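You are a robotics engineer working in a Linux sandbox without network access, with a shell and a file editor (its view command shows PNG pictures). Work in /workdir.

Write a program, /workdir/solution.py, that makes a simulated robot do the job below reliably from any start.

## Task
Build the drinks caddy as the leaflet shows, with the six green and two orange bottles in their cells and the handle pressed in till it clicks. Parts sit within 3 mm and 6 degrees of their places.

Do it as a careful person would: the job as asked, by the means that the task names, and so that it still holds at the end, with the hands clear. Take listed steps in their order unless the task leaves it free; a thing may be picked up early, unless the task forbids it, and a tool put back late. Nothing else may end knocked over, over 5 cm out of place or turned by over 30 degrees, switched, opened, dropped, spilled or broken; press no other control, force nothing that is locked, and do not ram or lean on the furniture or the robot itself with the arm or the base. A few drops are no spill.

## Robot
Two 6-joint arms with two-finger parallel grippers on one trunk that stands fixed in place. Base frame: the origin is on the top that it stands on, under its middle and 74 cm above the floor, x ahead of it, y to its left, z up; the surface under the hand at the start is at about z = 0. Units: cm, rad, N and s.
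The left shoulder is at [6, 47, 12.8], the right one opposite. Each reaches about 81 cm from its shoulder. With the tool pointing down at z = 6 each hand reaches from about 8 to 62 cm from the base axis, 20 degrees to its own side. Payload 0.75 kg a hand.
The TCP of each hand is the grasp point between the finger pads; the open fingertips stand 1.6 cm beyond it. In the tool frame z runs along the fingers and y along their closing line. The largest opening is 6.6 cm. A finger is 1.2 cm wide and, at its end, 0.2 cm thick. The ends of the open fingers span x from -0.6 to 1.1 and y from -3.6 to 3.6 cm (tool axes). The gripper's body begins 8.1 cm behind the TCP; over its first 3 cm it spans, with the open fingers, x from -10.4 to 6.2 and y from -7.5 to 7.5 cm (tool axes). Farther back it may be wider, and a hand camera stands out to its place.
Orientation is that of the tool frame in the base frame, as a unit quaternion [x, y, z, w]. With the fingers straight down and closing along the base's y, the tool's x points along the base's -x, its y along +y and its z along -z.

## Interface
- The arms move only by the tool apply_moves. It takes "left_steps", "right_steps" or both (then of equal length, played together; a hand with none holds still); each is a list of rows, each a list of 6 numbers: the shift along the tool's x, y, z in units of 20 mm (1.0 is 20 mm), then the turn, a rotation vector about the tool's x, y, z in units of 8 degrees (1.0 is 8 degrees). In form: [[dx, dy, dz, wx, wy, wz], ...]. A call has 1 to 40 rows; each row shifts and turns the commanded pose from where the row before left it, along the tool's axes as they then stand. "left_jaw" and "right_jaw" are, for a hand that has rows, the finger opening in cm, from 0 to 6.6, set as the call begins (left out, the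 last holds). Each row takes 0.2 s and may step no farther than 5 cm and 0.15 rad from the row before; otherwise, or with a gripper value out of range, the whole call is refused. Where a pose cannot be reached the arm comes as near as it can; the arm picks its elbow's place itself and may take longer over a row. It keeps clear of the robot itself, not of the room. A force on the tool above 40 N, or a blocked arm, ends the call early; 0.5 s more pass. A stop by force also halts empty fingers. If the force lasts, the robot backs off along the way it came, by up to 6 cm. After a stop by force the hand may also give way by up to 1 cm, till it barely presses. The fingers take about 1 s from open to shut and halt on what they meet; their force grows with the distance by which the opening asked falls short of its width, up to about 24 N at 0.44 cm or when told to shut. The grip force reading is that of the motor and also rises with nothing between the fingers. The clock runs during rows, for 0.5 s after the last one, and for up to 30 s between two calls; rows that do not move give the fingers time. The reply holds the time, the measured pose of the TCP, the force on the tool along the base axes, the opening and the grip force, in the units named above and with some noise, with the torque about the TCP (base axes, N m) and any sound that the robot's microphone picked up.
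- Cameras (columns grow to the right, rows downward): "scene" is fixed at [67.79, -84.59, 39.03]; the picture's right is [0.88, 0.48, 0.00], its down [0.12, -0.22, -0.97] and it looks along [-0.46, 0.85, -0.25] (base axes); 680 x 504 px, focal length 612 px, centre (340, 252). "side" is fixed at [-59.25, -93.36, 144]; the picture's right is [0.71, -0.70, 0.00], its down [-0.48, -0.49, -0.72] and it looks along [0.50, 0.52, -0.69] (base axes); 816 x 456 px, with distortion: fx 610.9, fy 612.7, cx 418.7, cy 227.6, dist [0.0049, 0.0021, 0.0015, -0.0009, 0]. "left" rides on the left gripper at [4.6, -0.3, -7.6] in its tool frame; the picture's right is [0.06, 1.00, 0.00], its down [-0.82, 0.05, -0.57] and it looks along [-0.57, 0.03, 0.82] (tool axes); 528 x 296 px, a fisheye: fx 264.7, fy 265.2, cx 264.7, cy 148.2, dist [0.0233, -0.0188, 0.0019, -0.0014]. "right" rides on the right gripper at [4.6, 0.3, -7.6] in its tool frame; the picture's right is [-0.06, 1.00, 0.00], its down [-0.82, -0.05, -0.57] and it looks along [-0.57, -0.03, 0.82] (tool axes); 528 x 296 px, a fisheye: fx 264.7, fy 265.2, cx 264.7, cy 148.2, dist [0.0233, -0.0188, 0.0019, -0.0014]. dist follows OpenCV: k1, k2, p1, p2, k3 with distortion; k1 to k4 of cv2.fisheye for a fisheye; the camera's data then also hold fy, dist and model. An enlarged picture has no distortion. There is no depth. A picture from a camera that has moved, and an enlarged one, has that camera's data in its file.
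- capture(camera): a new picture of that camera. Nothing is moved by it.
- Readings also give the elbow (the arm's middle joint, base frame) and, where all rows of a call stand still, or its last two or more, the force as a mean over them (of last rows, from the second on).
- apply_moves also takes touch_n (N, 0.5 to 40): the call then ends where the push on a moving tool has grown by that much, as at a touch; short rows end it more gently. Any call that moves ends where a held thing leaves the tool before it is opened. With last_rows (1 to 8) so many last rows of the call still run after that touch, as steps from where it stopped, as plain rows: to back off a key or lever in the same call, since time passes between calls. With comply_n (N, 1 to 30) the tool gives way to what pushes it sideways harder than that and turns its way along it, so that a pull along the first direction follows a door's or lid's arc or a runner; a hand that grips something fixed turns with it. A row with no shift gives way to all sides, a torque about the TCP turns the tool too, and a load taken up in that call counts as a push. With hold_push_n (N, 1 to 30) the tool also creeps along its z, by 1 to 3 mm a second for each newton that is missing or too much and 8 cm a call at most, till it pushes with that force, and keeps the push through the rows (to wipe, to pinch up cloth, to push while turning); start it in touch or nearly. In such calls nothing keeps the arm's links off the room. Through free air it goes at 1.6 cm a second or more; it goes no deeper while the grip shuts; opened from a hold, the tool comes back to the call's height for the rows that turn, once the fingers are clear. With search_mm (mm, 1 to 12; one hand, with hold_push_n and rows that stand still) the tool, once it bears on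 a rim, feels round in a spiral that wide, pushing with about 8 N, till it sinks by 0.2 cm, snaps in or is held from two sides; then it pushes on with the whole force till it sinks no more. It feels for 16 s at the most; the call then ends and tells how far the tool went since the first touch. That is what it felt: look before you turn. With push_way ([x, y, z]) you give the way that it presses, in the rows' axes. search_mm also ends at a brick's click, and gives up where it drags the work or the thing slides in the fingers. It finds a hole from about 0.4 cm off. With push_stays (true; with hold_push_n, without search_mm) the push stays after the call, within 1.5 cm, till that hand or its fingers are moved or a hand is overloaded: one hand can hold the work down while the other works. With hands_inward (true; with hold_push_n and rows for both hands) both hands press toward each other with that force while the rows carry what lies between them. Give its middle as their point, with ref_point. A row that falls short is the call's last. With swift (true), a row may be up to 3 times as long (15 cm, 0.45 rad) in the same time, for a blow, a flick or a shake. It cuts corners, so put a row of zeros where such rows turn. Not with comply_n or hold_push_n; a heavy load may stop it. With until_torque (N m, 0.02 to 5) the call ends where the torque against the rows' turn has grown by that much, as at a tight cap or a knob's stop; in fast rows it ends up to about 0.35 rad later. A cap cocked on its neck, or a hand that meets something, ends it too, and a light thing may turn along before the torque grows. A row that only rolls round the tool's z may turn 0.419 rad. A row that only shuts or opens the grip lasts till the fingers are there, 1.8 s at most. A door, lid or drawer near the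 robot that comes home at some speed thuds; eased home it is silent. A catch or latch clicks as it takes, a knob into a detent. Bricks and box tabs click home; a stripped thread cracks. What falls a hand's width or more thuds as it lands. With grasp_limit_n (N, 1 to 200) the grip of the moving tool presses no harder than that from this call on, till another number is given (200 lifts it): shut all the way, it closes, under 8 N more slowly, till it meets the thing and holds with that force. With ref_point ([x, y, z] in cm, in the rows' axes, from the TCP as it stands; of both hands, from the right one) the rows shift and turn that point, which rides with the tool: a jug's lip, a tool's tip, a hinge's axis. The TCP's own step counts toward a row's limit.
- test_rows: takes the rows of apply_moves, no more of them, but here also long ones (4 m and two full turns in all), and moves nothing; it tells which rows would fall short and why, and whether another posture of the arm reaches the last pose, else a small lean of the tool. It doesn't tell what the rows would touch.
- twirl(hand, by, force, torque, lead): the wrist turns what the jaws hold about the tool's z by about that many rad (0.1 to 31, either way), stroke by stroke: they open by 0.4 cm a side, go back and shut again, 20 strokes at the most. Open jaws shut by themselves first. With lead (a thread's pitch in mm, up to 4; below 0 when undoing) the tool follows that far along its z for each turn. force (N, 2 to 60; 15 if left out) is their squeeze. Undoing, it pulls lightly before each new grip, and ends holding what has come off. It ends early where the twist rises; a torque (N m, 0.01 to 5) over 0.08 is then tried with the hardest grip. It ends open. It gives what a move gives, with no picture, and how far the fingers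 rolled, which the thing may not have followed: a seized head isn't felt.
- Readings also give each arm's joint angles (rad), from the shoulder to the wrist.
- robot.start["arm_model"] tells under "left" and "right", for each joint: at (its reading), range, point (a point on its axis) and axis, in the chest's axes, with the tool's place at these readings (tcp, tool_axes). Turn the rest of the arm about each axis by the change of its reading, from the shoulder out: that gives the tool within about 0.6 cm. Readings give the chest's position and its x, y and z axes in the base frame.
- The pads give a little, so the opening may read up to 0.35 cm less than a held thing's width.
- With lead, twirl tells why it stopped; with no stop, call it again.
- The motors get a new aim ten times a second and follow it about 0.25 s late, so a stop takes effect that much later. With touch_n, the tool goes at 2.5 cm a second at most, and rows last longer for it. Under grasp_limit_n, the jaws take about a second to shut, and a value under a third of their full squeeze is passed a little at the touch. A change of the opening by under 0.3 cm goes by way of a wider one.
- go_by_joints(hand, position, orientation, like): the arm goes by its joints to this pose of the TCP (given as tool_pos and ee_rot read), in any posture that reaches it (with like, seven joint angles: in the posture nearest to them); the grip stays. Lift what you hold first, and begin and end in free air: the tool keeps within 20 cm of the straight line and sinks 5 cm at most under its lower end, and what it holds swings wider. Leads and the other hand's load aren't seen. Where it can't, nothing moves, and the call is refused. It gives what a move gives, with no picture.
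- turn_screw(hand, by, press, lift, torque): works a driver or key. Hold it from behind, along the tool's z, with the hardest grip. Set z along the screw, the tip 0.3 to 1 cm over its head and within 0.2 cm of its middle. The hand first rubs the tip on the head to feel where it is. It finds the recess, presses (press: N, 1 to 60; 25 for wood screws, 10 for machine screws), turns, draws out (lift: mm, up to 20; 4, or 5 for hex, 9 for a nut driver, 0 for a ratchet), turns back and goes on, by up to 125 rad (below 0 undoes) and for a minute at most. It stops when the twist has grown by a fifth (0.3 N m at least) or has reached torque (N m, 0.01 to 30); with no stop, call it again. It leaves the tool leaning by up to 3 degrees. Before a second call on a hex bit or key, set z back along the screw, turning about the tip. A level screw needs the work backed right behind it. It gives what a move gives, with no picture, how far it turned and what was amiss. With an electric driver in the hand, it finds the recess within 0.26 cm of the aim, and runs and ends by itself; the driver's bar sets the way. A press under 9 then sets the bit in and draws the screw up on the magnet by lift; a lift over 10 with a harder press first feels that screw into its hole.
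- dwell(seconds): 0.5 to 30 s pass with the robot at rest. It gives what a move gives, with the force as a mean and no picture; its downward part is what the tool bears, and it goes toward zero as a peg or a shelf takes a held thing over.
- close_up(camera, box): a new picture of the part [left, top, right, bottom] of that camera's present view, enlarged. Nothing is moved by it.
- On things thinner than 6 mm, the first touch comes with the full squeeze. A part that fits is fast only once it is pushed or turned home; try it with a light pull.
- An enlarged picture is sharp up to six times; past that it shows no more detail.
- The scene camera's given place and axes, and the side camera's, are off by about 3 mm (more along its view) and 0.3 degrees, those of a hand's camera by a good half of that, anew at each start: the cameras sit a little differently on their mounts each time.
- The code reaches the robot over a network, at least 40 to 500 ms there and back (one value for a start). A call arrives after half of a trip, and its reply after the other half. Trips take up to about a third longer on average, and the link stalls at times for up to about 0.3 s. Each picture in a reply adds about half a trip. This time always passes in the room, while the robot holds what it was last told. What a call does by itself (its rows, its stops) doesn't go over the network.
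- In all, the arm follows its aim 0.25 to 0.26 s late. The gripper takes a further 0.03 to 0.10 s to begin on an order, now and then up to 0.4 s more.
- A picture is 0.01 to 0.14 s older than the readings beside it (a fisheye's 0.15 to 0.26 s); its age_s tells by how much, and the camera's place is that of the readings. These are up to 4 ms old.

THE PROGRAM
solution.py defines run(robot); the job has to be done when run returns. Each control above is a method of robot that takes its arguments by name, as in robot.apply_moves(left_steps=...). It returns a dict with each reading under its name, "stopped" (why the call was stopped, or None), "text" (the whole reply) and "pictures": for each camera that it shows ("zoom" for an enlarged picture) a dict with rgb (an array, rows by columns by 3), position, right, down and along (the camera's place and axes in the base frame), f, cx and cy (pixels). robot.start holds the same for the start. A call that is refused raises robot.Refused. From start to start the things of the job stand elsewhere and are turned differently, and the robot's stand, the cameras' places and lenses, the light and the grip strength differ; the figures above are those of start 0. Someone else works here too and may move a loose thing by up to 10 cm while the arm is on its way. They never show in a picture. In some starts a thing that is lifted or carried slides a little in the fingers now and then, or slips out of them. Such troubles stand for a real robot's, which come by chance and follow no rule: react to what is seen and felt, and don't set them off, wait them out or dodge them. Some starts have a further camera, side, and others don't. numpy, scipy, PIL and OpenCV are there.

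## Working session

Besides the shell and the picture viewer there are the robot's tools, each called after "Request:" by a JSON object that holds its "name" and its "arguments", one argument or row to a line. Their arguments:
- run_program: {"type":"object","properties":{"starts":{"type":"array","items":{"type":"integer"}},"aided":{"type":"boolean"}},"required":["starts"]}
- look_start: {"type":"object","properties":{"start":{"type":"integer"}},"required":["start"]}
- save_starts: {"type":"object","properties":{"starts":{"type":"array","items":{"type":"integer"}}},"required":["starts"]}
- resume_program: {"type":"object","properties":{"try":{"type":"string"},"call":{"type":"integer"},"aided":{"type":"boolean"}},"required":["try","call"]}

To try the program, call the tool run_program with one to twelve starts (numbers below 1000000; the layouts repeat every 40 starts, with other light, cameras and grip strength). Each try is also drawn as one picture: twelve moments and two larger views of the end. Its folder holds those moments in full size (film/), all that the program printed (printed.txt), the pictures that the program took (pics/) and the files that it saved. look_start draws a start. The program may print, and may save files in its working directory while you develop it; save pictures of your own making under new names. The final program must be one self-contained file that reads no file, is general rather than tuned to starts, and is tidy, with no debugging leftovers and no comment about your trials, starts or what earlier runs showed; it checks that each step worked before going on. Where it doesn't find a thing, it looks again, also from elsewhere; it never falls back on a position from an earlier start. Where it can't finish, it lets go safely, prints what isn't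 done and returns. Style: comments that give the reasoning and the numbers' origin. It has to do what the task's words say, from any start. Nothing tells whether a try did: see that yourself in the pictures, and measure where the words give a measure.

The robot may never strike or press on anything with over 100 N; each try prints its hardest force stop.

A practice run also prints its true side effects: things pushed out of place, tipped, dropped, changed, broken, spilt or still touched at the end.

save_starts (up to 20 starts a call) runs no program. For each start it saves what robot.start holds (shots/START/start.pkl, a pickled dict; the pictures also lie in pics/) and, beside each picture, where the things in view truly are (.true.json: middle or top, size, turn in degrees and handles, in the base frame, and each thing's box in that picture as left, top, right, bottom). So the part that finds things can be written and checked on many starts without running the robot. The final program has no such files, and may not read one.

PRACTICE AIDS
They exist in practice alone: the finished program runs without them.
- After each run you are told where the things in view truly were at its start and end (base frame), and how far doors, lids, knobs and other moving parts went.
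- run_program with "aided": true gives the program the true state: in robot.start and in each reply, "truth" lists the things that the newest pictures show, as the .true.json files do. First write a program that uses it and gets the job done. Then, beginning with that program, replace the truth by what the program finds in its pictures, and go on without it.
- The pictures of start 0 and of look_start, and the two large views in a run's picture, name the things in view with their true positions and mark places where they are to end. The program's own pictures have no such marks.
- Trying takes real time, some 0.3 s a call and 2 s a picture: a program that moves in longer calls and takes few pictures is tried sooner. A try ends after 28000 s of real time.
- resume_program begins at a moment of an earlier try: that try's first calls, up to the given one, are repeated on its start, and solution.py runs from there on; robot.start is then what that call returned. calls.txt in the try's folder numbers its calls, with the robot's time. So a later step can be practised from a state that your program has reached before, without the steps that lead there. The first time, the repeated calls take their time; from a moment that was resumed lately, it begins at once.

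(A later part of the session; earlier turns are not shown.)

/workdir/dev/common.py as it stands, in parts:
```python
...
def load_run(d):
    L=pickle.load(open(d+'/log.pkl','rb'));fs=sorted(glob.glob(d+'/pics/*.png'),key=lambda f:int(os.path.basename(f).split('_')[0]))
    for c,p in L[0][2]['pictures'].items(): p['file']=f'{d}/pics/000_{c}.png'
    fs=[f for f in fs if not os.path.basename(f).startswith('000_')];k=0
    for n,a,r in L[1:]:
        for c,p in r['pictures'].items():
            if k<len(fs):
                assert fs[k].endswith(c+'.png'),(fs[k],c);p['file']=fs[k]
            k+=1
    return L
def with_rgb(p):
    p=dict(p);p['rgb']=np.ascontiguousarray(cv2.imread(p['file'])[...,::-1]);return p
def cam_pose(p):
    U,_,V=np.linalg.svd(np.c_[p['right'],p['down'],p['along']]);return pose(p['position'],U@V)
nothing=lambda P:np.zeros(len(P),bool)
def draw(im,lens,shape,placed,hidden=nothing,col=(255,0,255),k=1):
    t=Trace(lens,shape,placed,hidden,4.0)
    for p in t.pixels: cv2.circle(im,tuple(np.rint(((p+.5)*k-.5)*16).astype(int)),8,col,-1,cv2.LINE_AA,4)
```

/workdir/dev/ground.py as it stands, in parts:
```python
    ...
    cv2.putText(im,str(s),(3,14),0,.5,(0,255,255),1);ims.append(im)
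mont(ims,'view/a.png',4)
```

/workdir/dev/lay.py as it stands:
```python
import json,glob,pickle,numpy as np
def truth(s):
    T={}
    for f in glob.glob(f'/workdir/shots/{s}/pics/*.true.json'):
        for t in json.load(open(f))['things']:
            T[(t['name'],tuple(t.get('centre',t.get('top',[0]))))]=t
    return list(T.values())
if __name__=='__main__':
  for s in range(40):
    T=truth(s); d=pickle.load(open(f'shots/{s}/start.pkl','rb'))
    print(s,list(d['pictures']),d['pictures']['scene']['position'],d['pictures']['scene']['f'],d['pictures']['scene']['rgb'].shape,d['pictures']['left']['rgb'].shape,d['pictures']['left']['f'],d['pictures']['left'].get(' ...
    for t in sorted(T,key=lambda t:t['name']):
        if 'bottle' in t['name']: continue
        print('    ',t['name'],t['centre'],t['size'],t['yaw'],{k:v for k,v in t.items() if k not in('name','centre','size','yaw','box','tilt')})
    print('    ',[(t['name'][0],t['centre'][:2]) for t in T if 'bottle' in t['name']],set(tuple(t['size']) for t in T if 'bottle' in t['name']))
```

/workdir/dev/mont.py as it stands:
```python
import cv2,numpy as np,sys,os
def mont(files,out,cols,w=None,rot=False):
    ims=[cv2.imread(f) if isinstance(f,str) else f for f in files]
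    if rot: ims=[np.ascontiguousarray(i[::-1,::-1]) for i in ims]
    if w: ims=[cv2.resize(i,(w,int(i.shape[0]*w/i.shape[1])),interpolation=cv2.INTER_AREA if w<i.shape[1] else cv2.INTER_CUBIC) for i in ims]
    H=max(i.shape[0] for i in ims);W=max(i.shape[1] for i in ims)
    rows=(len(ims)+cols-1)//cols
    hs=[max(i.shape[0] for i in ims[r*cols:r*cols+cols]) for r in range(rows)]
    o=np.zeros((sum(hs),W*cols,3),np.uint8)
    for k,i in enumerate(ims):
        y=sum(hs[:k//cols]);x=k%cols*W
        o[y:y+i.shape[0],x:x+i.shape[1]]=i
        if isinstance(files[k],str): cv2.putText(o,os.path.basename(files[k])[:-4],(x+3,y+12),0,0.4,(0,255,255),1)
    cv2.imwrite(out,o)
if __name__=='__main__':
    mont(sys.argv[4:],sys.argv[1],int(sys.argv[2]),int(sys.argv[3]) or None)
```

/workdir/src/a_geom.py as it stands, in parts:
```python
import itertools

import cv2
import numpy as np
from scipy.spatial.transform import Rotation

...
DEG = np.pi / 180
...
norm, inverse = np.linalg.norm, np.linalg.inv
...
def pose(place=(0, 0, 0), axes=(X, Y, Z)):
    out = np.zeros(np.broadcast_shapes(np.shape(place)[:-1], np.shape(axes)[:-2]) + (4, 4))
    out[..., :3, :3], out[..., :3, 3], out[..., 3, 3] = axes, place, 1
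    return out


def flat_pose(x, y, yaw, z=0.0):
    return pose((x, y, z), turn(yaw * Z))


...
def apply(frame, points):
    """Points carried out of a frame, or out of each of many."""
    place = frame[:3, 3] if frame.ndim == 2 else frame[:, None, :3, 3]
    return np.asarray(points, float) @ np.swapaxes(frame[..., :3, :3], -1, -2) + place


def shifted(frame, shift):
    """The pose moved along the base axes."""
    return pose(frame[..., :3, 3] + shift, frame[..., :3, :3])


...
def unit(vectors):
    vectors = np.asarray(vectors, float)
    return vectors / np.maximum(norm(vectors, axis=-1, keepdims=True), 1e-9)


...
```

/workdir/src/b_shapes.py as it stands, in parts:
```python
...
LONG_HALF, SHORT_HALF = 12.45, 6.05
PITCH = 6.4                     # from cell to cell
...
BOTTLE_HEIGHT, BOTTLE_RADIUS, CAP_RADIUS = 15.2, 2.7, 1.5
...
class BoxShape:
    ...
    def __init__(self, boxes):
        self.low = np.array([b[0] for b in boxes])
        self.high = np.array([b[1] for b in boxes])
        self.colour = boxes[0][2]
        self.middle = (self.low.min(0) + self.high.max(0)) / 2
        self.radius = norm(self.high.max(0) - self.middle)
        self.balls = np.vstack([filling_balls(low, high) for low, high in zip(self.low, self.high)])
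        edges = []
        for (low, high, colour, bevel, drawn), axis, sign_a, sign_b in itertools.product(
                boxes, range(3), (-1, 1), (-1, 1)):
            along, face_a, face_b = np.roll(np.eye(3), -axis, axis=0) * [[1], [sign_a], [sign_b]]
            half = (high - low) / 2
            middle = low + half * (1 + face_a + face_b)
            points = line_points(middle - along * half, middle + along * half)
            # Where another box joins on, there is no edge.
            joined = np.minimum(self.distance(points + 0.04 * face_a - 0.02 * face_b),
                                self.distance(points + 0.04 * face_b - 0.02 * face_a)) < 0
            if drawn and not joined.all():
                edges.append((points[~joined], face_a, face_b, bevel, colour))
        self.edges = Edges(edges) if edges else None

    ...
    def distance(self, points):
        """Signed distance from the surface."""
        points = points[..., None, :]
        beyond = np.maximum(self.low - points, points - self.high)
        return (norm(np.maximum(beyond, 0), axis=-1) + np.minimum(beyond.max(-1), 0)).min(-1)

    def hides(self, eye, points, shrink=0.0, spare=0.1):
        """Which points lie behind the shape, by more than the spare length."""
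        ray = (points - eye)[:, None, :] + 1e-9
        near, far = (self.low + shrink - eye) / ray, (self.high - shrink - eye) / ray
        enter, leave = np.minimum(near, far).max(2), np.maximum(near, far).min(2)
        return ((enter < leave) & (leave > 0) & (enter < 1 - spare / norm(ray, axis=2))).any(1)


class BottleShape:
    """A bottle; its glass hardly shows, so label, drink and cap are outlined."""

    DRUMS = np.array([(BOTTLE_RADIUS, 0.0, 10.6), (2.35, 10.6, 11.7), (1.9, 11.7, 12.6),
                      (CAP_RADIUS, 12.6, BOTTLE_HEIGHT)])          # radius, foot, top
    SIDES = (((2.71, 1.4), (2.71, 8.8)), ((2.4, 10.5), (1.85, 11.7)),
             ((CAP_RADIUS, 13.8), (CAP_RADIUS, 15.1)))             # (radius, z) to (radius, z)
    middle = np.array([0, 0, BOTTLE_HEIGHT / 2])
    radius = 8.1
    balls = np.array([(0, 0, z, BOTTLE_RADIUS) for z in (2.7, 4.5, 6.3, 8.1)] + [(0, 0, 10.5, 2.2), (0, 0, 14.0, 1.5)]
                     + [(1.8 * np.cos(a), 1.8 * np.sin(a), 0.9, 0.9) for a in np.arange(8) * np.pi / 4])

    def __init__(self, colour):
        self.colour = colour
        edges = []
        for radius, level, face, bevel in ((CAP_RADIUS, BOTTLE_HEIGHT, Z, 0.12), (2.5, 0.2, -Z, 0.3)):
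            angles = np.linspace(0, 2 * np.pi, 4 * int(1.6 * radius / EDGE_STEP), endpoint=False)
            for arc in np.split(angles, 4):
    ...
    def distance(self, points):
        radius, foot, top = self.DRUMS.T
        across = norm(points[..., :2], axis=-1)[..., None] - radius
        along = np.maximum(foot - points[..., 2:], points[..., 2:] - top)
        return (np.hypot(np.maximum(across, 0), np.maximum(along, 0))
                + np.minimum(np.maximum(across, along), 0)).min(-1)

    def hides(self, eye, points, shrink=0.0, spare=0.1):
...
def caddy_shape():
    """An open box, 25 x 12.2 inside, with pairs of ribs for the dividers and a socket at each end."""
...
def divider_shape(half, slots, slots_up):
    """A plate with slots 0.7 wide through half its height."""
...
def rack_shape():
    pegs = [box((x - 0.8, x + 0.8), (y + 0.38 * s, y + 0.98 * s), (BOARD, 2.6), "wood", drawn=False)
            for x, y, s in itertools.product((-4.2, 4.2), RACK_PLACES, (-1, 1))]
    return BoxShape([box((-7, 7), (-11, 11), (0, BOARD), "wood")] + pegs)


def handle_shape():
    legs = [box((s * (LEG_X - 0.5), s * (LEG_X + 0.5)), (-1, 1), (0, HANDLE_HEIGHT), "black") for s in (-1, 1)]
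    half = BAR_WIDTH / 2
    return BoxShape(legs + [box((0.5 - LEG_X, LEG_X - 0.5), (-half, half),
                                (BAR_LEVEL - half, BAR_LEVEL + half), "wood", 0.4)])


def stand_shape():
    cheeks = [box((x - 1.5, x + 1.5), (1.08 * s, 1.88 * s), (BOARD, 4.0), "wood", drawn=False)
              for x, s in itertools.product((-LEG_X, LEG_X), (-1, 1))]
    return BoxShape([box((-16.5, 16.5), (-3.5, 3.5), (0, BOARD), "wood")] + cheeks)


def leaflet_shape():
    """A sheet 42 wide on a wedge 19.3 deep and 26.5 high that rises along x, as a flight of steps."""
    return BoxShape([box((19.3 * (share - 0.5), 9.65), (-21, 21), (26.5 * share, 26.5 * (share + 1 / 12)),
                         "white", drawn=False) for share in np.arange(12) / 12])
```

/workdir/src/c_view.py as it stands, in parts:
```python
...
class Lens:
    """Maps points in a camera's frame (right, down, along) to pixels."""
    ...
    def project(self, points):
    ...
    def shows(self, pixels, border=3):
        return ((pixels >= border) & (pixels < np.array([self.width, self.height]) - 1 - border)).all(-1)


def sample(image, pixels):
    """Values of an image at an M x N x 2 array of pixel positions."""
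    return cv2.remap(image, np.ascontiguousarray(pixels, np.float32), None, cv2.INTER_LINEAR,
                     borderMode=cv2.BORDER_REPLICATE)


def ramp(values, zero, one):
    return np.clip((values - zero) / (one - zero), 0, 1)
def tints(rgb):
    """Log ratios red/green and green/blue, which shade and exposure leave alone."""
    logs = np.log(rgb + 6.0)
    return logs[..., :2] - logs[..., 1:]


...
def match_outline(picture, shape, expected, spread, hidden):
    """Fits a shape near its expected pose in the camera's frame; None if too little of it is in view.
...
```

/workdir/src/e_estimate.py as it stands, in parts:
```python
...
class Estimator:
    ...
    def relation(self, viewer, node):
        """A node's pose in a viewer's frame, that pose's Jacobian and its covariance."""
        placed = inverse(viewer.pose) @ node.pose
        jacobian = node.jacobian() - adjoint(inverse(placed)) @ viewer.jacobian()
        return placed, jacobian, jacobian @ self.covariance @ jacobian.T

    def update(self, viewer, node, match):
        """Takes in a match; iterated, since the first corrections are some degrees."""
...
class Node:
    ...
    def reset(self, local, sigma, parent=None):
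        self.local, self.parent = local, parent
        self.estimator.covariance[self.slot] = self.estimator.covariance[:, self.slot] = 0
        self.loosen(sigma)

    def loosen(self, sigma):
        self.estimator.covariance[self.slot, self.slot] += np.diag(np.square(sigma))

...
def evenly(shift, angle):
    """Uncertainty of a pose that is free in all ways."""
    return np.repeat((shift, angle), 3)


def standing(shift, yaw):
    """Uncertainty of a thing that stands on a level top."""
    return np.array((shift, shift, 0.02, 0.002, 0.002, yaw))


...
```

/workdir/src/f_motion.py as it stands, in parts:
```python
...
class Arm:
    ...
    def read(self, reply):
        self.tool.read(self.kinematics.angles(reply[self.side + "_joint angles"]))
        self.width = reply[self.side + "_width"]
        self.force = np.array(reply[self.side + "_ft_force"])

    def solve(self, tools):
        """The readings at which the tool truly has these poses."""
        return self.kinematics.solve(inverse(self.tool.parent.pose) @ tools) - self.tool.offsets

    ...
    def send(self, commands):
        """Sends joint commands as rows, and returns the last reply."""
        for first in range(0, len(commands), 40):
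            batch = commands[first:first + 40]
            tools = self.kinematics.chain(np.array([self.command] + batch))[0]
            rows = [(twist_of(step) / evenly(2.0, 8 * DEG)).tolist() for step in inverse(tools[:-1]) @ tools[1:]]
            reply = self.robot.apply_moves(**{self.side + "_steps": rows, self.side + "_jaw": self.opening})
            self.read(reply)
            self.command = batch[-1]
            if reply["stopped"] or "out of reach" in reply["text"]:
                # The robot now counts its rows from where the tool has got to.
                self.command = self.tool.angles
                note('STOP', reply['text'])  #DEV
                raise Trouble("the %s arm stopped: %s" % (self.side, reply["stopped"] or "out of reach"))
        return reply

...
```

Request:
{"name": "run_program", "arguments": {
  "starts": [42,46,57,71,44,52,63,54],
  "aided": true
}}

```text
start 42: the program ran to its end; ended at 51 s after 28 calls; force stops 0; side effects: none; picture: runs/010_start42/film.png
truly, at the start (base frame, cm): drinks caddy middle [39.0, -0.1, 3.5], turned -89.0 degrees; long divider middle [40.4, 29.8, 4.3], turned -76.0 degrees; short divider middle [22.9, 25.5, 4.3], turned -76.0 degrees; short divider middle [28.7, 26.9, 4.3], turned -76.0 degrees; short divider middle [34.6, 28.4, 4.3], turned -76.0 degrees; lime soda bottle middle [61.7, -27.0, 7.6], turned 74.0 degrees; lime soda bottle middle [24.6, -2.8, 7.6], turned -69.0 degrees; lime soda bottle middle [37.4, -25.6, 7.6], turned 101.0 degrees; orange soda bottle middle [58.2, -39.0, 7.6], turned -91.0 degrees; lime soda bottle middle [33.1, -39.4, 7.6], turned 137.0 degrees; lime soda bottle middle [15.3, -7.4, 7.6], turned 91.0 degrees; lime soda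 bottle middle [24.9, -52.8, 7.6], turned -11.0 degrees; orange soda bottle middle [19.5, -34.7, 7.6], turned -68.0 degrees; caddy handle middle [52.2, -10.6, 11.2], turned -87.0 degrees; handle holder middle [52.2, -10.6, 2.0], turned -87.0 degrees; divider holder middle [31.6, 27.6, 1.3], turned -76.0 degrees
truly, at the end (base frame, cm): drinks caddy middle [39.0, -0.1, 3.5], turned -89.0 degrees; long divider middle [40.4, 29.8, 4.3], turned -76.0 degrees; short divider middle [22.9, 25.5, 4.3], turned -76.0 degrees; short divider middle [28.7, 26.9, 4.3], turned -76.0 degrees; short divider middle [34.6, 28.4, 4.3], turned -76.0 degrees; lime soda bottle middle [61.7, -27.0, 7.6], turned 74.0 degrees; lime soda bottle middle [24.6, -2.8, 7.6], turned -69.0 degrees; lime soda bottle middle [37.4, -25.6, 7.6], turned 101.0 degrees; orange soda bottle middle [58.2, -39.0, 7.6], turned -91.0 degrees; lime soda bottle middle [33.1, -39.4, 7.6], turned 137.0 degrees; lime soda bottle middle [15.3, -7.4, 7.6], turned 91.0 degrees; lime soda bottle middle [24.9, -52.8, 7.6], turned -11.0 degrees; orange soda bottle middle [19.5, -34.7, 7.6], turned -68.0 degrees; caddy handle middle [52.2, -10.6, 11.2], turned -87.0 degrees; divider holder middle [31.6, 27.6, 1.3], turned -76.0 degrees

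start 46: the program ran to its end; ended at 47 s after 28 calls; force stops 0; side effects: none; picture: runs/010_start46/film.png
truly, at the start (base frame, cm): drinks caddy middle [37.9, 14.9, 3.5], turned -92.0 degrees; long divider middle [37.1, 51.5, 4.3], turned -63.0 degrees; short divider middle [21.1, 43.3, 4.3], turned -63.0 degrees; short divider middle [26.4, 46.1, 4.3], turned -63.0 degrees; short divider middle [31.8, 48.8, 4.3], turned -63.0 degrees; lime soda bottle middle [57.2, -10.2, 7.6], turned 129.0 degrees; lime soda bottle middle [12.7, -29.1, 7.6], turned 8.0 degrees; lime soda bottle middle [28.9, -10.0, 7.6], turned 56.0 degrees; orange soda bottle middle [33.4, -21.2, 7.6], turned -18.0 degrees; lime soda bottle middle [22.3, 22.0, 7.6], turned 161.0 degrees; lime soda bottle middle [37.8, -7.8, 7.6], turned -30.0 degrees; lime soda bottle middle [65.5, 11.1, 7.6], turned 5.0 degrees; orange soda bottle middle [15.3, -20.6, 7.6], turned 49.0 degrees; caddy handle middle [51.5, 12.0, 11.2], turned -90.0 degrees; divider holder middle [29.1, 47.4, 1.3], turned -63.0 degrees; caddy leaflet middle [63.8, 51.9, 13.3], turned -94.0 degrees
truly, at the end (base frame, cm): drinks caddy middle [37.9, 14.9, 3.5], turned -92.0 degrees; long divider middle [37.1, 51.5, 4.3], turned -63.0 degrees; short divider middle [21.1, 43.3, 4.3], turned -63.0 degrees; short divider middle [26.4, 46.1, 4.3], turned -63.0 degrees; short divider middle [31.8, 48.8, 4.3], turned -63.0 degrees; lime soda bottle middle [57.2, -10.2, 7.6], turned 129.0 degrees; lime soda bottle middle [12.7, -29.1, 7.6], turned 8.0 degrees; lime soda bottle middle [28.9, -10.0, 7.6], turned 56.0 degrees; orange soda bottle middle [33.4, -21.2, 7.6], turned -18.0 degrees;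 lime soda bottle middle [22.3, 22.0, 7.6], turned 161.0 degrees; lime soda bottle middle [37.8, -7.8, 7.6], turned -30.0 degrees; lime soda bottle middle [65.5, 11.1, 7.6], turned 5.0 degrees; orange soda bottle middle [15.3, -20.6, 7.6], turned 49.0 degrees; caddy handle middle [51.5, 12.0, 11.2], turned -90.0 degrees; divider holder middle [29.1, 47.4, 1.3], turned -63.0 degrees

start 57: the program ran to its end; ended at 43 s after 28 calls; force stops 0; side effects: none; picture: runs/010_start57/film.png
truly, at the start (base frame, cm): drinks caddy middle [24.0, 6.2, 3.5], turned -173.0 degrees; long divider middle [48.1, 30.8, 4.3], turned -89.0 degrees; short divider middle [30.1, 30.6, 4.3], turned -89.0 degrees; short divider middle [36.1, 30.6, 4.3], turned -89.0 degrees; short divider middle [42.1, 30.7, 4.3], turned -89.0 degrees; lime soda bottle middle [29.7, -54.5, 7.6], turned 90.0 degrees; lime soda bottle middle [19.5, -23.9, 7.6], turned -94.0 degrees; lime soda bottle middle [5.5, -28.3, 7.6], turned 68.0 degrees; orange soda bottle middle [59.2, -14.8, 7.6], turned -102.0 degrees; lime soda bottle middle [24.5, -12.3, 7.6], turned -102.0 degrees; lime soda bottle middle [12.2, -10.2, 7.6], turned 3.0 degrees; lime soda bottle middle [41.0, -32.7, 7.6], turned -17.0 degrees; orange soda bottle middle [30.1, -34.2, 7.6], turned 152.0 degrees; caddy handle middle [47.5, -2.6, 11.2], turned -98.0 degrees; handle holder middle [47.5, -2.6, 2.0], turned -98.0 degrees; divider holder middle [39.1, 30.7, 1.3], turned -89.0 degrees
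truly, at the end (base frame, cm): drinks caddy middle [24.0, 6.2, 3.5], turned -173.0 degrees; long divider middle [48.1, 30.8, 4.3], turned -89.0 degrees; short divider middle [30.1, 30.6, 4.3], turned -89.0 degrees; short divider middle [36.1, 30.6, 4.3], turned -89.0 degrees; short divider middle [42.1, 30.7, 4.3], turned -89.0 degrees; lime soda bottle middle [29.7, -54.5, 7.6], turned 90.0 degrees; lime soda bottle middle [19.5, -23.9, 7.6], turned -94.0 degrees; lime soda bottle middle [5.5, -28.3, 7.6], turned 68.0 degrees; orange soda bottle middle [59.2, -14.8, 7.6], turned -102.0 degrees; lime soda bottle middle [24.5, -12.3, 7.6], turned -102.0 degrees; lime soda bottle middle [12.2, -10.2, 7.6], turned 3.0 degrees; lime soda bottle middle [41.0, -32.7, 7.6], turned -17.0 degrees; orange soda bottle middle [30.1, -34.2, 7.6], turned 152.0 degrees; caddy handle middle [47.5, -2.6, 11.2], turned -98.0 degrees; divider holder middle [39.1, 30.7, 1.3], turned -89.0 degrees

start 71: the program ran to its end; ended at 45 s after 28 calls; force stops 0; side effects: none; picture: runs/010_start71/film.png
truly, at the start (base frame, cm): drinks caddy middle [24.8, 8.0, 3.5], turned -13.0 degrees; long divider middle [48.8, 39.0, 4.3], turned -79.0 degrees; short divider middle [31.1, 35.6, 4.3], turned -79.0 degrees; short divider middle [37.0, 36.7, 4.3], turned -79.0 degrees; short divider middle [42.9, 37.9, 4.3], turned -79.0 degrees; lime soda bottle middle [51.9, -27.4, 7.6], turned 14.0 degrees; lime soda bottle middle [50.0, -41.4, 7.6], turned 19.0 degrees; lime soda bottle middle [24.7, -11.1, 7.6], turned 67.0 degrees; orange soda bottle middle [66.9, 1.7, 7.6], turned -151.0 degrees; lime soda bottle middle [13.7, -11.4, 7.6], turned -132.0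 degrees; lime soda bottle middle [24.5, -21.5, 7.6], turned -134.0 degrees; lime soda bottle middle [33.4, -9.4, 7.6], turned 154.0 degrees; orange soda bottle middle [20.1, -49.3, 7.6], turned -45.0 degrees; caddy handle middle [49.5, 2.2, 11.2], turned -79.0 degrees; handle holder middle [49.5, 2.2, 2.0], turned -79.0 degrees; divider holder middle [39.9, 37.3, 1.3], turned -79.0 degrees
truly, at the end (base frame, cm): drinks caddy middle [24.8, 8.0, 3.5], turned -13.0 degrees; long divider middle [48.8, 39.0, 4.3], turned -79.0 degrees; short divider middle [31.1, 35.6, 4.3], turned -79.0 degrees; short divider middle [37.0, 36.7, 4.3], turned -79.0 degrees; short divider middle [42.9, 37.9, 4.3], turned -79.0 degrees; lime soda bottle middle [51.9, -27.4, 7.6], turned 14.0 degrees; lime soda bottle middle [50.0, -41.4, 7.6], turned 19.0 degrees; lime soda bottle middle [24.7, -11.1, 7.6], turned 67.0 degrees; orange soda bottle middle [66.9, 1.7, 7.6], turned -151.0 degrees; lime soda bottle middle [13.7, -11.4, 7.6], turned -132.0 degrees; lime soda bottle middle [24.5, -21.5, 7.6], turned -134.0 degrees; lime soda bottle middle [33.4, -9.4, 7.6], turned 154.0 degrees; orange soda bottle middle [20.1, -49.3, 7.6], turned -45.0 degrees; caddy handle middle [49.5, 2.2, 11.2], turned -79.0 degrees; divider holder middle [39.9, 37.3, 1.3], turned -79.0 degrees

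start 44: the program ran to its end; ended at 42 s after 28 calls; force stops 0; side effects: none; picture: runs/010_start44/film.png
truly, at the start (base frame, cm): drinks caddy middle [31.0, 12.4, 3.5], turned -80.0 degrees; long divider middle [37.0, 43.1, 4.3], turned -83.0 degrees; short divider middle [19.1, 41.0, 4.3], turned -83.0 degrees; short divider middle [25.0, 41.7, 4.3], turned -83.0 degrees; short divider middle [31.0, 42.4, 4.3], turned -83.0 degrees; lime soda bottle middle [50.6, -28.7, 7.6], turned 157.0 degrees; lime soda bottle middle [28.4, -9.2, 7.6], turned 50.0 degrees; lime soda bottle middle [5.7, -19.0, 7.6], turned 84.0 degrees; orange soda bottle middle [34.1, -46.8, 7.6], turned 154.0 degrees; lime soda bottle middle [12.7, 0.7, 7.6], turned 41.0 degrees; lime soda bottle middle [34.7, -18.3, 7.6], turned -93.0 degrees; lime soda bottle middle [41.2, -28.6, 7.6], turned 2.0 degrees; orange soda bottle middle [17.1, -36.3, 7.6], turned -94.0 degrees; caddy handle middle [48.7, 1.4, 11.2], turned -95.0 degrees; handle holder middle [48.7, 1.4, 2.0], turned -95.0 degrees; divider holder middle [28.0, 42.0, 1.3], turned -83.0 degrees
truly, at the end (base frame, cm): drinks caddy middle [31.0, 12.4, 3.5], turned -80.0 degrees; long divider middle [37.0, 43.1, 4.3], turned -83.0 degrees; short divider middle [19.1, 41.0, 4.3], turned -83.0 degrees; short divider middle [25.0, 41.7, 4.3], turned -83.0 degrees; short divider middle [31.0, 42.4, 4.3], turned -83.0 degrees; lime soda bottle middle [50.6, -28.7, 7.6], turned 157.0 degrees; lime soda bottle middle [28.4, -9.2, 7.6], turned 50.0 degrees; lime soda bottle middle [5.7, -19.0, 7.6], turned 84.0 degrees; orange soda bottle middle [34.1, -46.8, 7.6], turned 154.0 degrees; lime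 soda bottle middle [12.7, 0.7, 7.6], turned 41.0 degrees; lime soda bottle middle [34.7, -18.3, 7.6], turned -93.0 degrees; lime soda bottle middle [41.2, -28.6, 7.6], turned 2.0 degrees; orange soda bottle middle [17.1, -36.3, 7.6], turned -94.0 degrees; caddy handle middle [48.7, 1.4, 11.2], turned -95.0 degrees; divider holder middle [28.0, 42.0, 1.3], turned -83.0 degrees

start 52: the program ran to its end; ended at 49 s after 28 calls; force stops 0; side effects: none; picture: runs/010_start52/film.png
truly, at the start (base frame, cm): drinks caddy middle [24.8, 7.9, 3.5], turned -12.0 degrees; long divider middle [54.4, 37.9, 4.3], turned -87.0 degrees; short divider middle [36.4, 37.1, 4.3], turned -87.0 degrees; short divider middle [42.4, 37.4, 4.3], turned -87.0 degrees; short divider middle [48.4, 37.6, 4.3], turned -87.0 degrees; lime soda bottle middle [68.1, -17.4, 7.6], turned 88.0 degrees; lime soda bottle middle [22.9, -32.7, 7.6], turned -103.0 degrees; lime soda bottle middle [59.3, -40.5, 7.6], turned -69.0 degrees; orange soda bottle middle [8.0, -32.6, 7.6], turned -144.0 degrees; lime soda bottle middle [32.7, -27.2, 7.6], turned 103.0 degrees; lime soda bottle middle [51.2, -19.3, 7.6], turned 91.0 degrees; lime soda bottle middle [59.1, -22.0, 7.6], turned 70.0 degrees; orange soda bottle middle [38.4, -13.5, 7.6], turned 131.0 degrees; caddy handle middle [50.1, 3.2, 11.2], turned -90.0 degrees; handle holder middle [50.1, 3.2, 2.0], turned -90.0 degrees; divider holder middle [45.4, 37.5, 1.3], turned -87.0 degrees
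truly, at the end (base frame, cm): drinks caddy middle [24.8, 7.9, 3.5], turned -12.0 degrees; long divider middle [54.4, 37.9, 4.3], turned -87.0 degrees; short divider middle [36.4, 37.1, 4.3], turned -87.0 degrees; short divider middle [42.4, 37.4, 4.3], turned -87.0 degrees; short divider middle [48.4, 37.6, 4.3], turned -87.0 degrees; lime soda bottle middle [68.1, -17.4, 7.6], turned 88.0 degrees; lime soda bottle middle [22.9, -32.7, 7.6], turned -103.0 degrees; lime soda bottle middle [59.3, -40.5, 7.6], turned -69.0 degrees; orange soda bottle middle [8.0, -32.6, 7.6], turned -144.0 degrees; lime soda bottle middle [32.7, -27.2, 7.6], turned 103.0 degrees; lime soda bottle middle [51.2, -19.3, 7.6], turned 91.0 degrees; lime soda bottle middle [59.1, -22.0, 7.6], turned 70.0 degrees; orange soda bottle middle [38.4, -13.5, 7.6], turned 131.0 degrees; caddy handle middle [50.1, 3.2, 11.2], turned -90.0 degrees

start 63: the program ran to its end; ended at 48 s after 28 calls; force stops 0; side effects: none; picture: runs/010_start63/film.png
truly, at the start (base frame, cm): drinks caddy middle [35.9, 8.0, 3.5], turned -94.0 degrees; long divider middle [43.2, 46.0, 4.3], turned -76.0 degrees; short divider middle [25.7, 41.7, 4.3], turned -76.0 degrees; short divider middle [31.5, 43.1, 4.3], turned -76.0 degrees; short divider middle [37.3, 44.6, 4.3], turned -76.0 degrees; lime soda bottle middle [45.1, -17.5, 7.6], turned -16.0 degrees; lime soda bottle middle [22.6, 12.8, 7.6], turned 117.0 degrees; lime soda bottle middle [16.1, -17.0, 7.6], turned 27.0 degrees; orange soda bottle middle [63.9, -25.2, 7.6], turned 69.0 degrees; lime soda bottle middle [23.0, -1.2, 7.6], turned -160.0 degrees; lime soda bottle middle [27.8, -28.8, 7.6], turned -154.0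 degrees; lime soda bottle middle [30.1, -17.2, 7.6], turned 156.0 degrees; orange soda bottle middle [41.5, -35.8, 7.6], turned -96.0 degrees; caddy handle middle [55.1, 6.5, 11.2], turned -83.0 degrees; divider holder middle [34.4, 43.8, 1.3], turned -76.0 degrees; handle holder middle [55.1, 6.5, 2.0], turned -83.0 degrees
truly, at the end (base frame, cm): drinks caddy middle [35.9, 8.0, 3.5], turned -94.0 degrees; long divider middle [43.2, 46.0, 4.3], turned -76.0 degrees; short divider middle [25.7, 41.7, 4.3], turned -76.0 degrees; short divider middle [31.5, 43.1, 4.3], turned -76.0 degrees; short divider middle [37.3, 44.6, 4.3], turned -76.0 degrees; lime soda bottle middle [45.1, -17.5, 7.6], turned -16.0 degrees; lime soda bottle middle [22.6, 12.8, 7.6], turned 117.0 degrees; lime soda bottle middle [16.1, -17.0, 7.6], turned 27.0 degrees; orange soda bottle middle [63.9, -25.2, 7.6], turned 69.0 degrees; lime soda bottle middle [23.0, -1.2, 7.6], turned -160.0 degrees; lime soda bottle middle [27.8, -28.8, 7.6], turned -154.0 degrees; lime soda bottle middle [30.1, -17.2, 7.6], turned 156.0 degrees; orange soda bottle middle [41.5, -35.8, 7.6], turned -96.0 degrees; caddy handle middle [55.1, 6.5, 11.2], turned -83.0 degrees; divider holder middle [34.4, 43.8, 1.3], turned -76.0 degrees

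start 54: the program ran to its end; ended at 47 s after 28 calls; force stops 0; side effects: none; picture: runs/010_start54/film.png
truly, at the start (base frame, cm): drinks caddy middle [37.9, 15.7, 3.5], turned -87.0 degrees; long divider middle [43.9, 46.2, 4.3], turned -114.0 degrees; short divider middle [27.5, 53.6, 4.3], turned -114.0 degrees; short divider middle [33.0, 51.2, 4.3], turned -114.0 degrees; short divider middle [38.5, 48.7, 4.3], turned -114.0 degrees; lime soda bottle middle [64.1, 0.5, 7.6], turned -89.0 degrees; lime soda bottle middle [20.8, 4.3, 7.6], turned 170.0 degrees; lime soda bottle middle [28.5, -26.7, 7.6], turned -111.0 degrees; orange soda bottle middle [19.5, -8.6, 7.6], turned -57.0 degrees; lime soda bottle middle [29.5, -8.2, 7.6], turned 164.0 degrees; lime soda bottle middle [7.6, -16.0, 7.6], turned 142.0 degrees; lime soda bottle middle [38.1, -28.0, 7.6], turned 179.0 degrees; orange soda bottle middle [21.1, -37.3, 7.6], turned 141.0 degrees; caddy handle middle [52.9, 9.6, 11.2], turned -96.0 degrees; handle holder middle [52.9, 9.6, 2.0], turned -96.0 degrees; divider holder middle [35.7, 49.9, 1.3], turned -114.0 degrees
truly, at the end (base frame, cm): drinks caddy middle [37.9, 15.7, 3.5], turned -87.0 degrees; long divider middle [43.9, 46.2, 4.3], turned -114.0 degrees; short divider middle [27.5, 53.6, 4.3], turned -114.0 degrees; short divider middle [33.0, 51.2, 4.3], turned -114.0 degrees; short divider middle [38.5, 48.7, 4.3], turned -114.0 degrees; lime soda bottle middle [64.1, 0.5, 7.6], turned -89.0 degrees; lime soda bottle middle [20.8, 4.3, 7.6], turned 170.0 degrees; lime soda bottle middle [28.5, -26.7, 7.6], turned -111.0 degrees; orange soda bottle middle [19.5, -8.6, 7.6], turned -57.0 degrees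; lime soda bottle middle [29.5, -8.2, 7.6], turned 164.0 degrees; lime soda bottle middle [7.6, -16.0, 7.6], turned 142.0 degrees; lime soda bottle middle [38.1, -28.0, 7.6], turned 179.0 degrees; orange soda bottle middle [21.1, -37.3, 7.6], turned 141.0 degrees; caddy handle middle [52.9, 9.6, 11.2], turned -96.0 degrees; divider holder middle [35.7, 49.9, 1.3], turned -114.0 degrees
```

```bash
cd /workdir && cat > src/g_world.py <<'E'


# --------------------------------------------------------------------------
# The world as the robot knows it: things, cameras and what is in the way
# --------------------------------------------------------------------------

# The robot's own fixed parts as balls: the two arm bases, and the mast that leans back between them.
FIXED_BALLS = np.array([(6, y, z, r) for y in (-47, 47) for z, r in ((1, 9.0), (11, 4.5))]
                       + [(0, 0, 2, 6.0), (-0.5, 0, 8, 4.0)]
                       + [(-0.27 * (z - 6), 0, z, 3.0) for z in range(13, 80, 5)])


class Thing(Node):
    def __init__(self, estimator, name, shape):
        super().__init__(estimator, pose(), evenly(0, 0))
        self.name, self.shape = name, shape
        self.known = False

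    def put(self, local, sigma, parent=None):
        self.reset(local, sigma, parent)
        self.known = True

    def points(self):
        return apply(self.pose, self.shape.balls[:, :3])


def camera_pose(picture):
    axes = Rotation.from_matrix(np.c_[picture["right"], picture["down"], picture["along"]])
    return pose(picture["position"], axes.as_matrix())


class Camera(Node):
    def __init__(self, estimator, name, picture, arm):
        self.name, self.arm, self.lens = name, arm, Lens(picture)
        self.table_tints = []
        # The uncertainties are those stated for the cameras' mounts.
        if arm:
            self.mount = inverse(arm.tool.pose) @ camera_pose(picture)
            super().__init__(estimator, self.mount, evenly(0.2, 0.004), arm.tool)
        else:
            super().__init__(estimator, camera_pose(picture), (0.35, 0.35, 0.8, 0.006, 0.006, 0.006))


class View(Picture):
    """A picture, with how the arms stood when it was taken."""

    def __init__(self, picture, camera, arms):
        super().__init__(picture, np.median(np.vstack(camera.table_tints), axis=0))
        self.camera = camera
        self.postures = [arm.tool.angles for arm in arms]


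class World:
    def __init__(self, robot):
        self.robot, self.estimator = robot, Estimator()
        self.arms = [Arm(robot, side, self.estimator) for side in ("left", "right")]
        sides = {arm.side: arm for arm in self.arms}
        self.cameras = {name: Camera(self.estimator, name, picture, sides.get(name))
                        for name, picture in robot.start["pictures"].items()}
        self.fixed_cameras = [camera for camera in self.cameras.values() if not camera.arm]
        self.things = []
        self.caddy = self.add("caddy", caddy_shape())
        self.rack = self.add("divider holder", rack_shape())
        self.stand = self.add("handle holder", stand_shape())
        self.handle = self.add("handle", handle_shape())
        self.long = self.add("long divider", divider_shape(LONG_HALF, (-PITCH, 0, PITCH), True))
        self.shorts = [self.add("short divider", divider_shape(SHORT_HALF, (0,), False)) for _ in range(3)]
        self.greens = [self.add("green bottle", BottleShape("green")) for _ in range(6)]
        self.oranges = [self.add("orange bottle", BottleShape("orange")) for _ in range(2)]
        self.leaflet = self.add("leaflet", leaflet_shape())

    def add(self, name, shape):
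        self.things.append(Thing(self.estimator, name, shape))
        return self.things[-1]

    def known(self, but=()):
        return [thing for thing in self.things if thing.known and thing not in but]

    def other(self, arm):
        return self.arms[1 - self.arms.index(arm)]

    def robot_balls(self):
        return np.vstack([FIXED_BALLS] + [arm.balls()[0] for arm in self.arms])

    def gaps(self, balls, more_balls, but=()):
        """Each ball's distance from the table, the walls, the things and some other balls."""
        centres, radii = balls[..., :3].reshape(-1, 3), balls[..., 3].ravel()
        things = self.known(but)
        # Walls stand close behind the table's far and left edges, so the room is
        # taken to end with the leaflet, the outermost thing, or just past the left arm's base.
        corner = np.maximum((72, 61), self.leaflet.points().max(0)[:2] + 1)
        others = np.vstack([FIXED_BALLS, more_balls])
        gaps = np.minimum(np.minimum(centres[:, 2], (corner - centres[:, :2]).min(1)),
                          (cdist(centres, others[:, :3]) - others[:, 3]).min(1))
        for thing in things:
            local = apply(inverse(thing.pose), centres)
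            near = (np.abs(local - thing.shape.middle) - thing.shape.half).max(1) < radii + 5
            gaps[near] = np.minimum(gaps[near], thing.shape.distance(local[near]))
        return np.minimum(gaps - radii, 5).reshape(balls.shape[:-1])

    def hidden(self, eye, points, balls, but=()):
        """Which points the balls or the things hide from an eye."""
        centres, radii = balls[:, :3] - eye, balls[:, 3] + 0.1
        outside = norm(centres, axis=1) > radii
        along = unit(points - eye) @ centres[outside].T
        hidden = ((along > np.sqrt(((centres ** 2).sum(1) - radii ** 2)[outside]))
                  & (along < norm(points - eye, axis=1)[:, None])).any(1)
        for thing in self.known(but):
            back = inverse(thing.pose)
            hidden[~hidden] = thing.shape.hides(apply(back, eye), apply(back, points[~hidden]))
        return hidden

    def shoot(self, camera, points=None):
        """A new view; if points are given, enlarged round them, and None if they are out of sight."""
        box = None
        if points is not None:
            local = apply(inverse(camera.pose), points)
            pixels = camera.lens.project(local)
            seen = camera.lens.shows(pixels) & ~self.hidden(camera.pose[:3, 3], points, self.robot_balls(), self.things)
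            if seen.mean() < 0.15:
                return None
            box = camera.lens.box_round(pixels[seen], 3.5 * camera.lens.focus[0] / np.median(norm(local[seen], axis=1)))
        if box:
            picture = self.robot.close_up(camera=camera.name, box=box)["pictures"]["zoom"]
        else:
            picture = self.robot.capture(camera=camera.name)["pictures"][camera.name]
        return self.view_of(camera, picture)

    def view_of(self, camera, picture):
        if camera.arm:
            # The camera's given place is a fresher and finer reading of the arm than the last reply's.
            kinematics = camera.arm.kinematics
            tool = shifted(camera_pose(picture) @ inverse(camera.mount), -kinematics.shoulder)
            camera.arm.tool.read(kinematics.solve(tool))
        return View(picture, camera, self.arms)

    @contextlib.contextmanager
    def as_in(self, view):
        """Reckons, for a while, with the arms where they were for an earlier view."""
        now = [arm.tool.angles for arm in self.arms]
        for arm, angles in zip(self.arms, view.postures):
            arm.tool.read(angles)
        try:
            yield
        finally:
            for arm, angles in zip(self.arms, now):
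                arm.tool.read(angles)

    def hider(self, camera, thing):
        eye, frame, balls = camera.pose[:3, 3], thing.pose, self.robot_balls()
        return lambda points: self.hidden(eye, apply(frame, points), balls, [thing])

    def match(self, view, thing):
        with self.as_in(view):
            placed, _, spread = self.estimator.relation(view.camera, thing)
            return match_outline(view, thing.shape, placed, spread + np.diag(evenly(0.02, 0.001) ** 2),
                                 self.hider(view.camera, thing))

    def accept(self, view, thing, match):
        with self.as_in(view):
            self.estimator.update(view.camera, thing, match)
E
python3 - <<'E'
s=open('/workdir/src/a_geom.py').read()
s=s.replace("import itertools\n","import contextlib\nimport itertools\n").replace("from scipy.spatial.transform","from scipy.spatial.distance import cdist\nfrom scipy.spatial.transform")
open('/workdir/src/a_geom.py','w').write(s)
s=open('/workdir/src/b_shapes.py').read()
s=s.replace("self.radius = norm(self.high.max(0) - self.middle)","self.half = self.high.max(0) - self.middle").replace("    radius = 8.1\n","    half = np.array([BOTTLE_RADIUS, BOTTLE_RADIUS, BOTTLE_HEIGHT / 2])\n")
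open('/workdir/src/b_shapes.py','w').write(s)
s=open('/workdir/src/c_view.py').read()
s=s.replace('''- 1 - border)).all(-1)
''','''- 1 - border)).all(-1)

    def box_round(self, pixels, margin):
        """A box to enlarge, within the six times that are sharp; None if it would gain little."""
        size = np.array([self.width, self.height])
        span = np.clip(np.ptp(pixels, axis=0) + 2 * margin, self.width / 6, size)
        span = np.minimum(np.maximum(span, 0.6 * span.max()), size)
        corner = np.clip((pixels.min(0) + pixels.max(0) - span) / 2, 0, size - span)
        return [int(value) for value in np.r_[corner, corner + span]] if span[0] < 0.7 * self.width else None
''')
open('/workdir/src/c_view.py','w').write(s)
E
cat > dev/surv.py <<'E'
from common import *
from lay import truth
class Fake:
    def __init__(s,start):
        s.start=dict(start);s.start['pictures']={k:with_rgb(v) for k,v in start['pictures'].items()}
TABLE=np.array([(x,y,0) for x in np.arange(10,62,2.) for y in np.arange(-46,48,2.)])
def table_tints(cam,p):
    lens=Lens(p);px=lens.project(apply(inverse(camera_pose(p)),TABLE));px=px[lens.shows(px)]
    rgb=sample(cv2.blur(np.float32(p['rgb']),(3,3)),px[None])[0];g=rgb.sum(1)
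    return tints(rgb[g>0.8*np.percentile(g,90)])
def load(d,skip=()):
    L=load_run(d);w=World(Fake(L[0][2]));shots=[]
    for n,a,r in L[1:]:
        if n=='apply_moves':
            for arm in w.arms: arm.read(r)
        elif a['camera'] not in skip:
            p=with_rgb(list(r['pictures'].values())[0]);cam=w.cameras[a['camera']]
            if n=='capture': cam.table_tints.append(table_tints(cam,p))
            shots.append((cam,p,[arm.tool.angles for arm in w.arms]))
    V=[]
    for cam,p,q in shots:
        for arm,x in zip(w.arms,q): arm.tool.read(x)
        V.append(w.view_of(cam,p));V[-1].file=p['file']
    return w,V,truth(int(d.split('start')[1])%40)
def put_truth(w,T,s=0.1):
    g=lambda n:sorted([t for t in T if n in t['name']],key=lambda t:t['centre'][0])
    for n,things,z in(('drinks',[w.caddy],0),('divider holder',[w.rack],0),('caddy handle',[w.stand],0),('caddy handle',[w.handle],.8),('long',[w.long],.8),('short',w.shorts,.8),('lime',w.greens,0),('orange',w.oranges,0)):
        for t,th in zip(g(n),things): th.put(flat_pose(*t['centre'][:2],t['yaw']*DEG,z),standing(s,.01))
def overlay(w,v,things=None,k=1):
    im=cv2.imread(v.file)
    if k!=1: im=cv2.resize(im,None,fx=k,fy=k,interpolation=cv2.INTER_CUBIC)
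    with w.as_in(v):
        for t in things or w.known([w.leaflet]): draw(im,v.lens,t.shape,inverse(v.camera.pose)@t.pose,w.hider(v.camera,t),k=k)
    return im
def calibrate(w,V,show=False):
    for things in([w.caddy],w.known()):
        for v in V:
            if v.camera.arm: v.camera.arm.tool.loosen(np.full(6,.002))
            o=[]
            for t in things:
                m=w.match(v,t)
                if m:
                    o.append('%s %.2f/%d'%(t.name[:2]+t.name[-2:],m.support,m.count))
                    if m.support>.5 and m.count>40: w.accept(v,t,m)
            if show: print(os.path.basename(v.file),*o)
if __name__=='__main__':
    w,V,T=load(sys.argv[1]);put_truth(w,T);t=time.time();calibrate(w,V,True);print(time.time()-t)
    for c in w.cameras.values(): print(c.name,np.median(np.vstack(c.table_tints),0))
    mont([overlay(w,v) for v in V[:15]],'view/a.png',3,528)
E
python3 dev/surv.py runs/010_start54
```

```text
005_left.png cady 0.79/284
007_left.png cady 0.83/174
010_left.png cady 0.73/205
012_left.png cady 0.72/169
015_left.png cady 0.71/170
017_left.png cady 0.79/120
020_right.png cady 0.64/84
022_right.png cady 0.65/151
025_right.png
027_right.png cady 0.54/83
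030_right.png cady 0.62/18
032_right.png cady 0.11/33
033_scene.png cady 0.67/153
034_side.png cady 0.75/186
005_left.png cady 0.78/289 dier 0.80/30 haer 0.83/100 hale 0.58/184 loer 0.60/104 sher 0.70/17 grle 0.48/24 grle 0.66/31 grle 0.72/17 grle 0.70/32 orle 0.44/44 orle 0.43/12
007_left.png cady 0.83/174 haer 0.81/30 hale 0.70/59 grle 0.77/37 grle 0.67/43 grle 0.66/27 grle 0.65/31 grle 0.75/27 orle 0.49/39 orle 0.45/19
010_left.png cady 0.73/204 dier 0.57/49 haer 0.85/88 hale 0.55/235 loer 0.58/135 sher 0.71/43 sher 0.70/68 grle 0.49/16 grle 0.59/28 grle 0.76/25
012_left.png cady 0.72/171 dier 0.66/51 haer 0.77/16 hale 0.57/25 loer 0.51/105 sher 0.79/39 sher 0.61/71 sher 0.59/71 grle 0.80/17 grle 0.73/33 grle 0.77/18
015_left.png cady 0.72/173 dier 0.66/78 haer 0.77/63 hale 0.67/74 loer 0.49/85 sher 0.80/70 sher 0.53/55 sher 0.61/44 grle 0.67/16
017_left.png cady 0.81/119 dier 0.55/106 loer 0.48/125 sher 0.82/72 sher 0.59/72 sher 0.61/73 grle 0.53/21
020_right.png cady 0.62/77 haer 0.68/93 hale 0.59/216 grle 0.55/44 grle 0.51/39 grle 0.52/43 grle 0.79/22 orle 0.48/13
022_right.png cady 0.63/164 dier 0.59/49 hale 0.37/57 loer 0.62/30 sher 0.43/24 sher 0.41/14 sher 0.47/18 grle 0.45/37 grle 0.62/39 grle 0.53/32 grle 0.51/26 grle 0.66/33 orle 0.49/41
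025_right.png haer 0.59/50 hale 0.56/101 grle 0.49/38 grle 0.54/42 grle 0.82/30 orle 0.45/43
027_right.png cady 0.53/83 haer 0.55/55 hale 0.54/44 grle 0.72/31 grle 0.40/16 grle 0.64/39 grle 0.64/34 grle 0.70/21 orle 0.51/35 orle 0.32/40
030_right.png haer 0.59/46 hale 0.54/34 grle 0.49/35 grle 0.62/25 grle 0.76/38 grle 0.78/15 orle 0.38/37
032_right.png cady 0.09/31 grle 0.45/35 grle 0.43/31 orle 0.30/23 orle 0.40/40
033_scene.png cady 0.67/153 dier 0.74/31 haer 0.70/73 hale 0.75/131 loer 0.43/78 sher 0.50/46 sher 0.57/42 sher 0.58/31 grle 0.68/45 grle 0.79/27 grle 0.67/73 grle 0.68/53 grle 0.59/76 grle 0.60/58 orle 0.48/39 orle 0.58/71
034_side.png cady 0.75/186 dier 0.55/70 haer 0.63/109 hale 0.59/146 loer 0.57/90 sher 0.68/30 sher 0.72/44 grle 0.45/24 grle 0.44/20 grle 0.46/26 grle 0.44/23 grle 0.57/26 grle 0.52/19 orle 0.09/23 orle 0.24/28
3.397592782974243
scene [0.06 0.23]
right [0.11 0.26]
left [0.02 0.22]
side [0.09 0.24]
```

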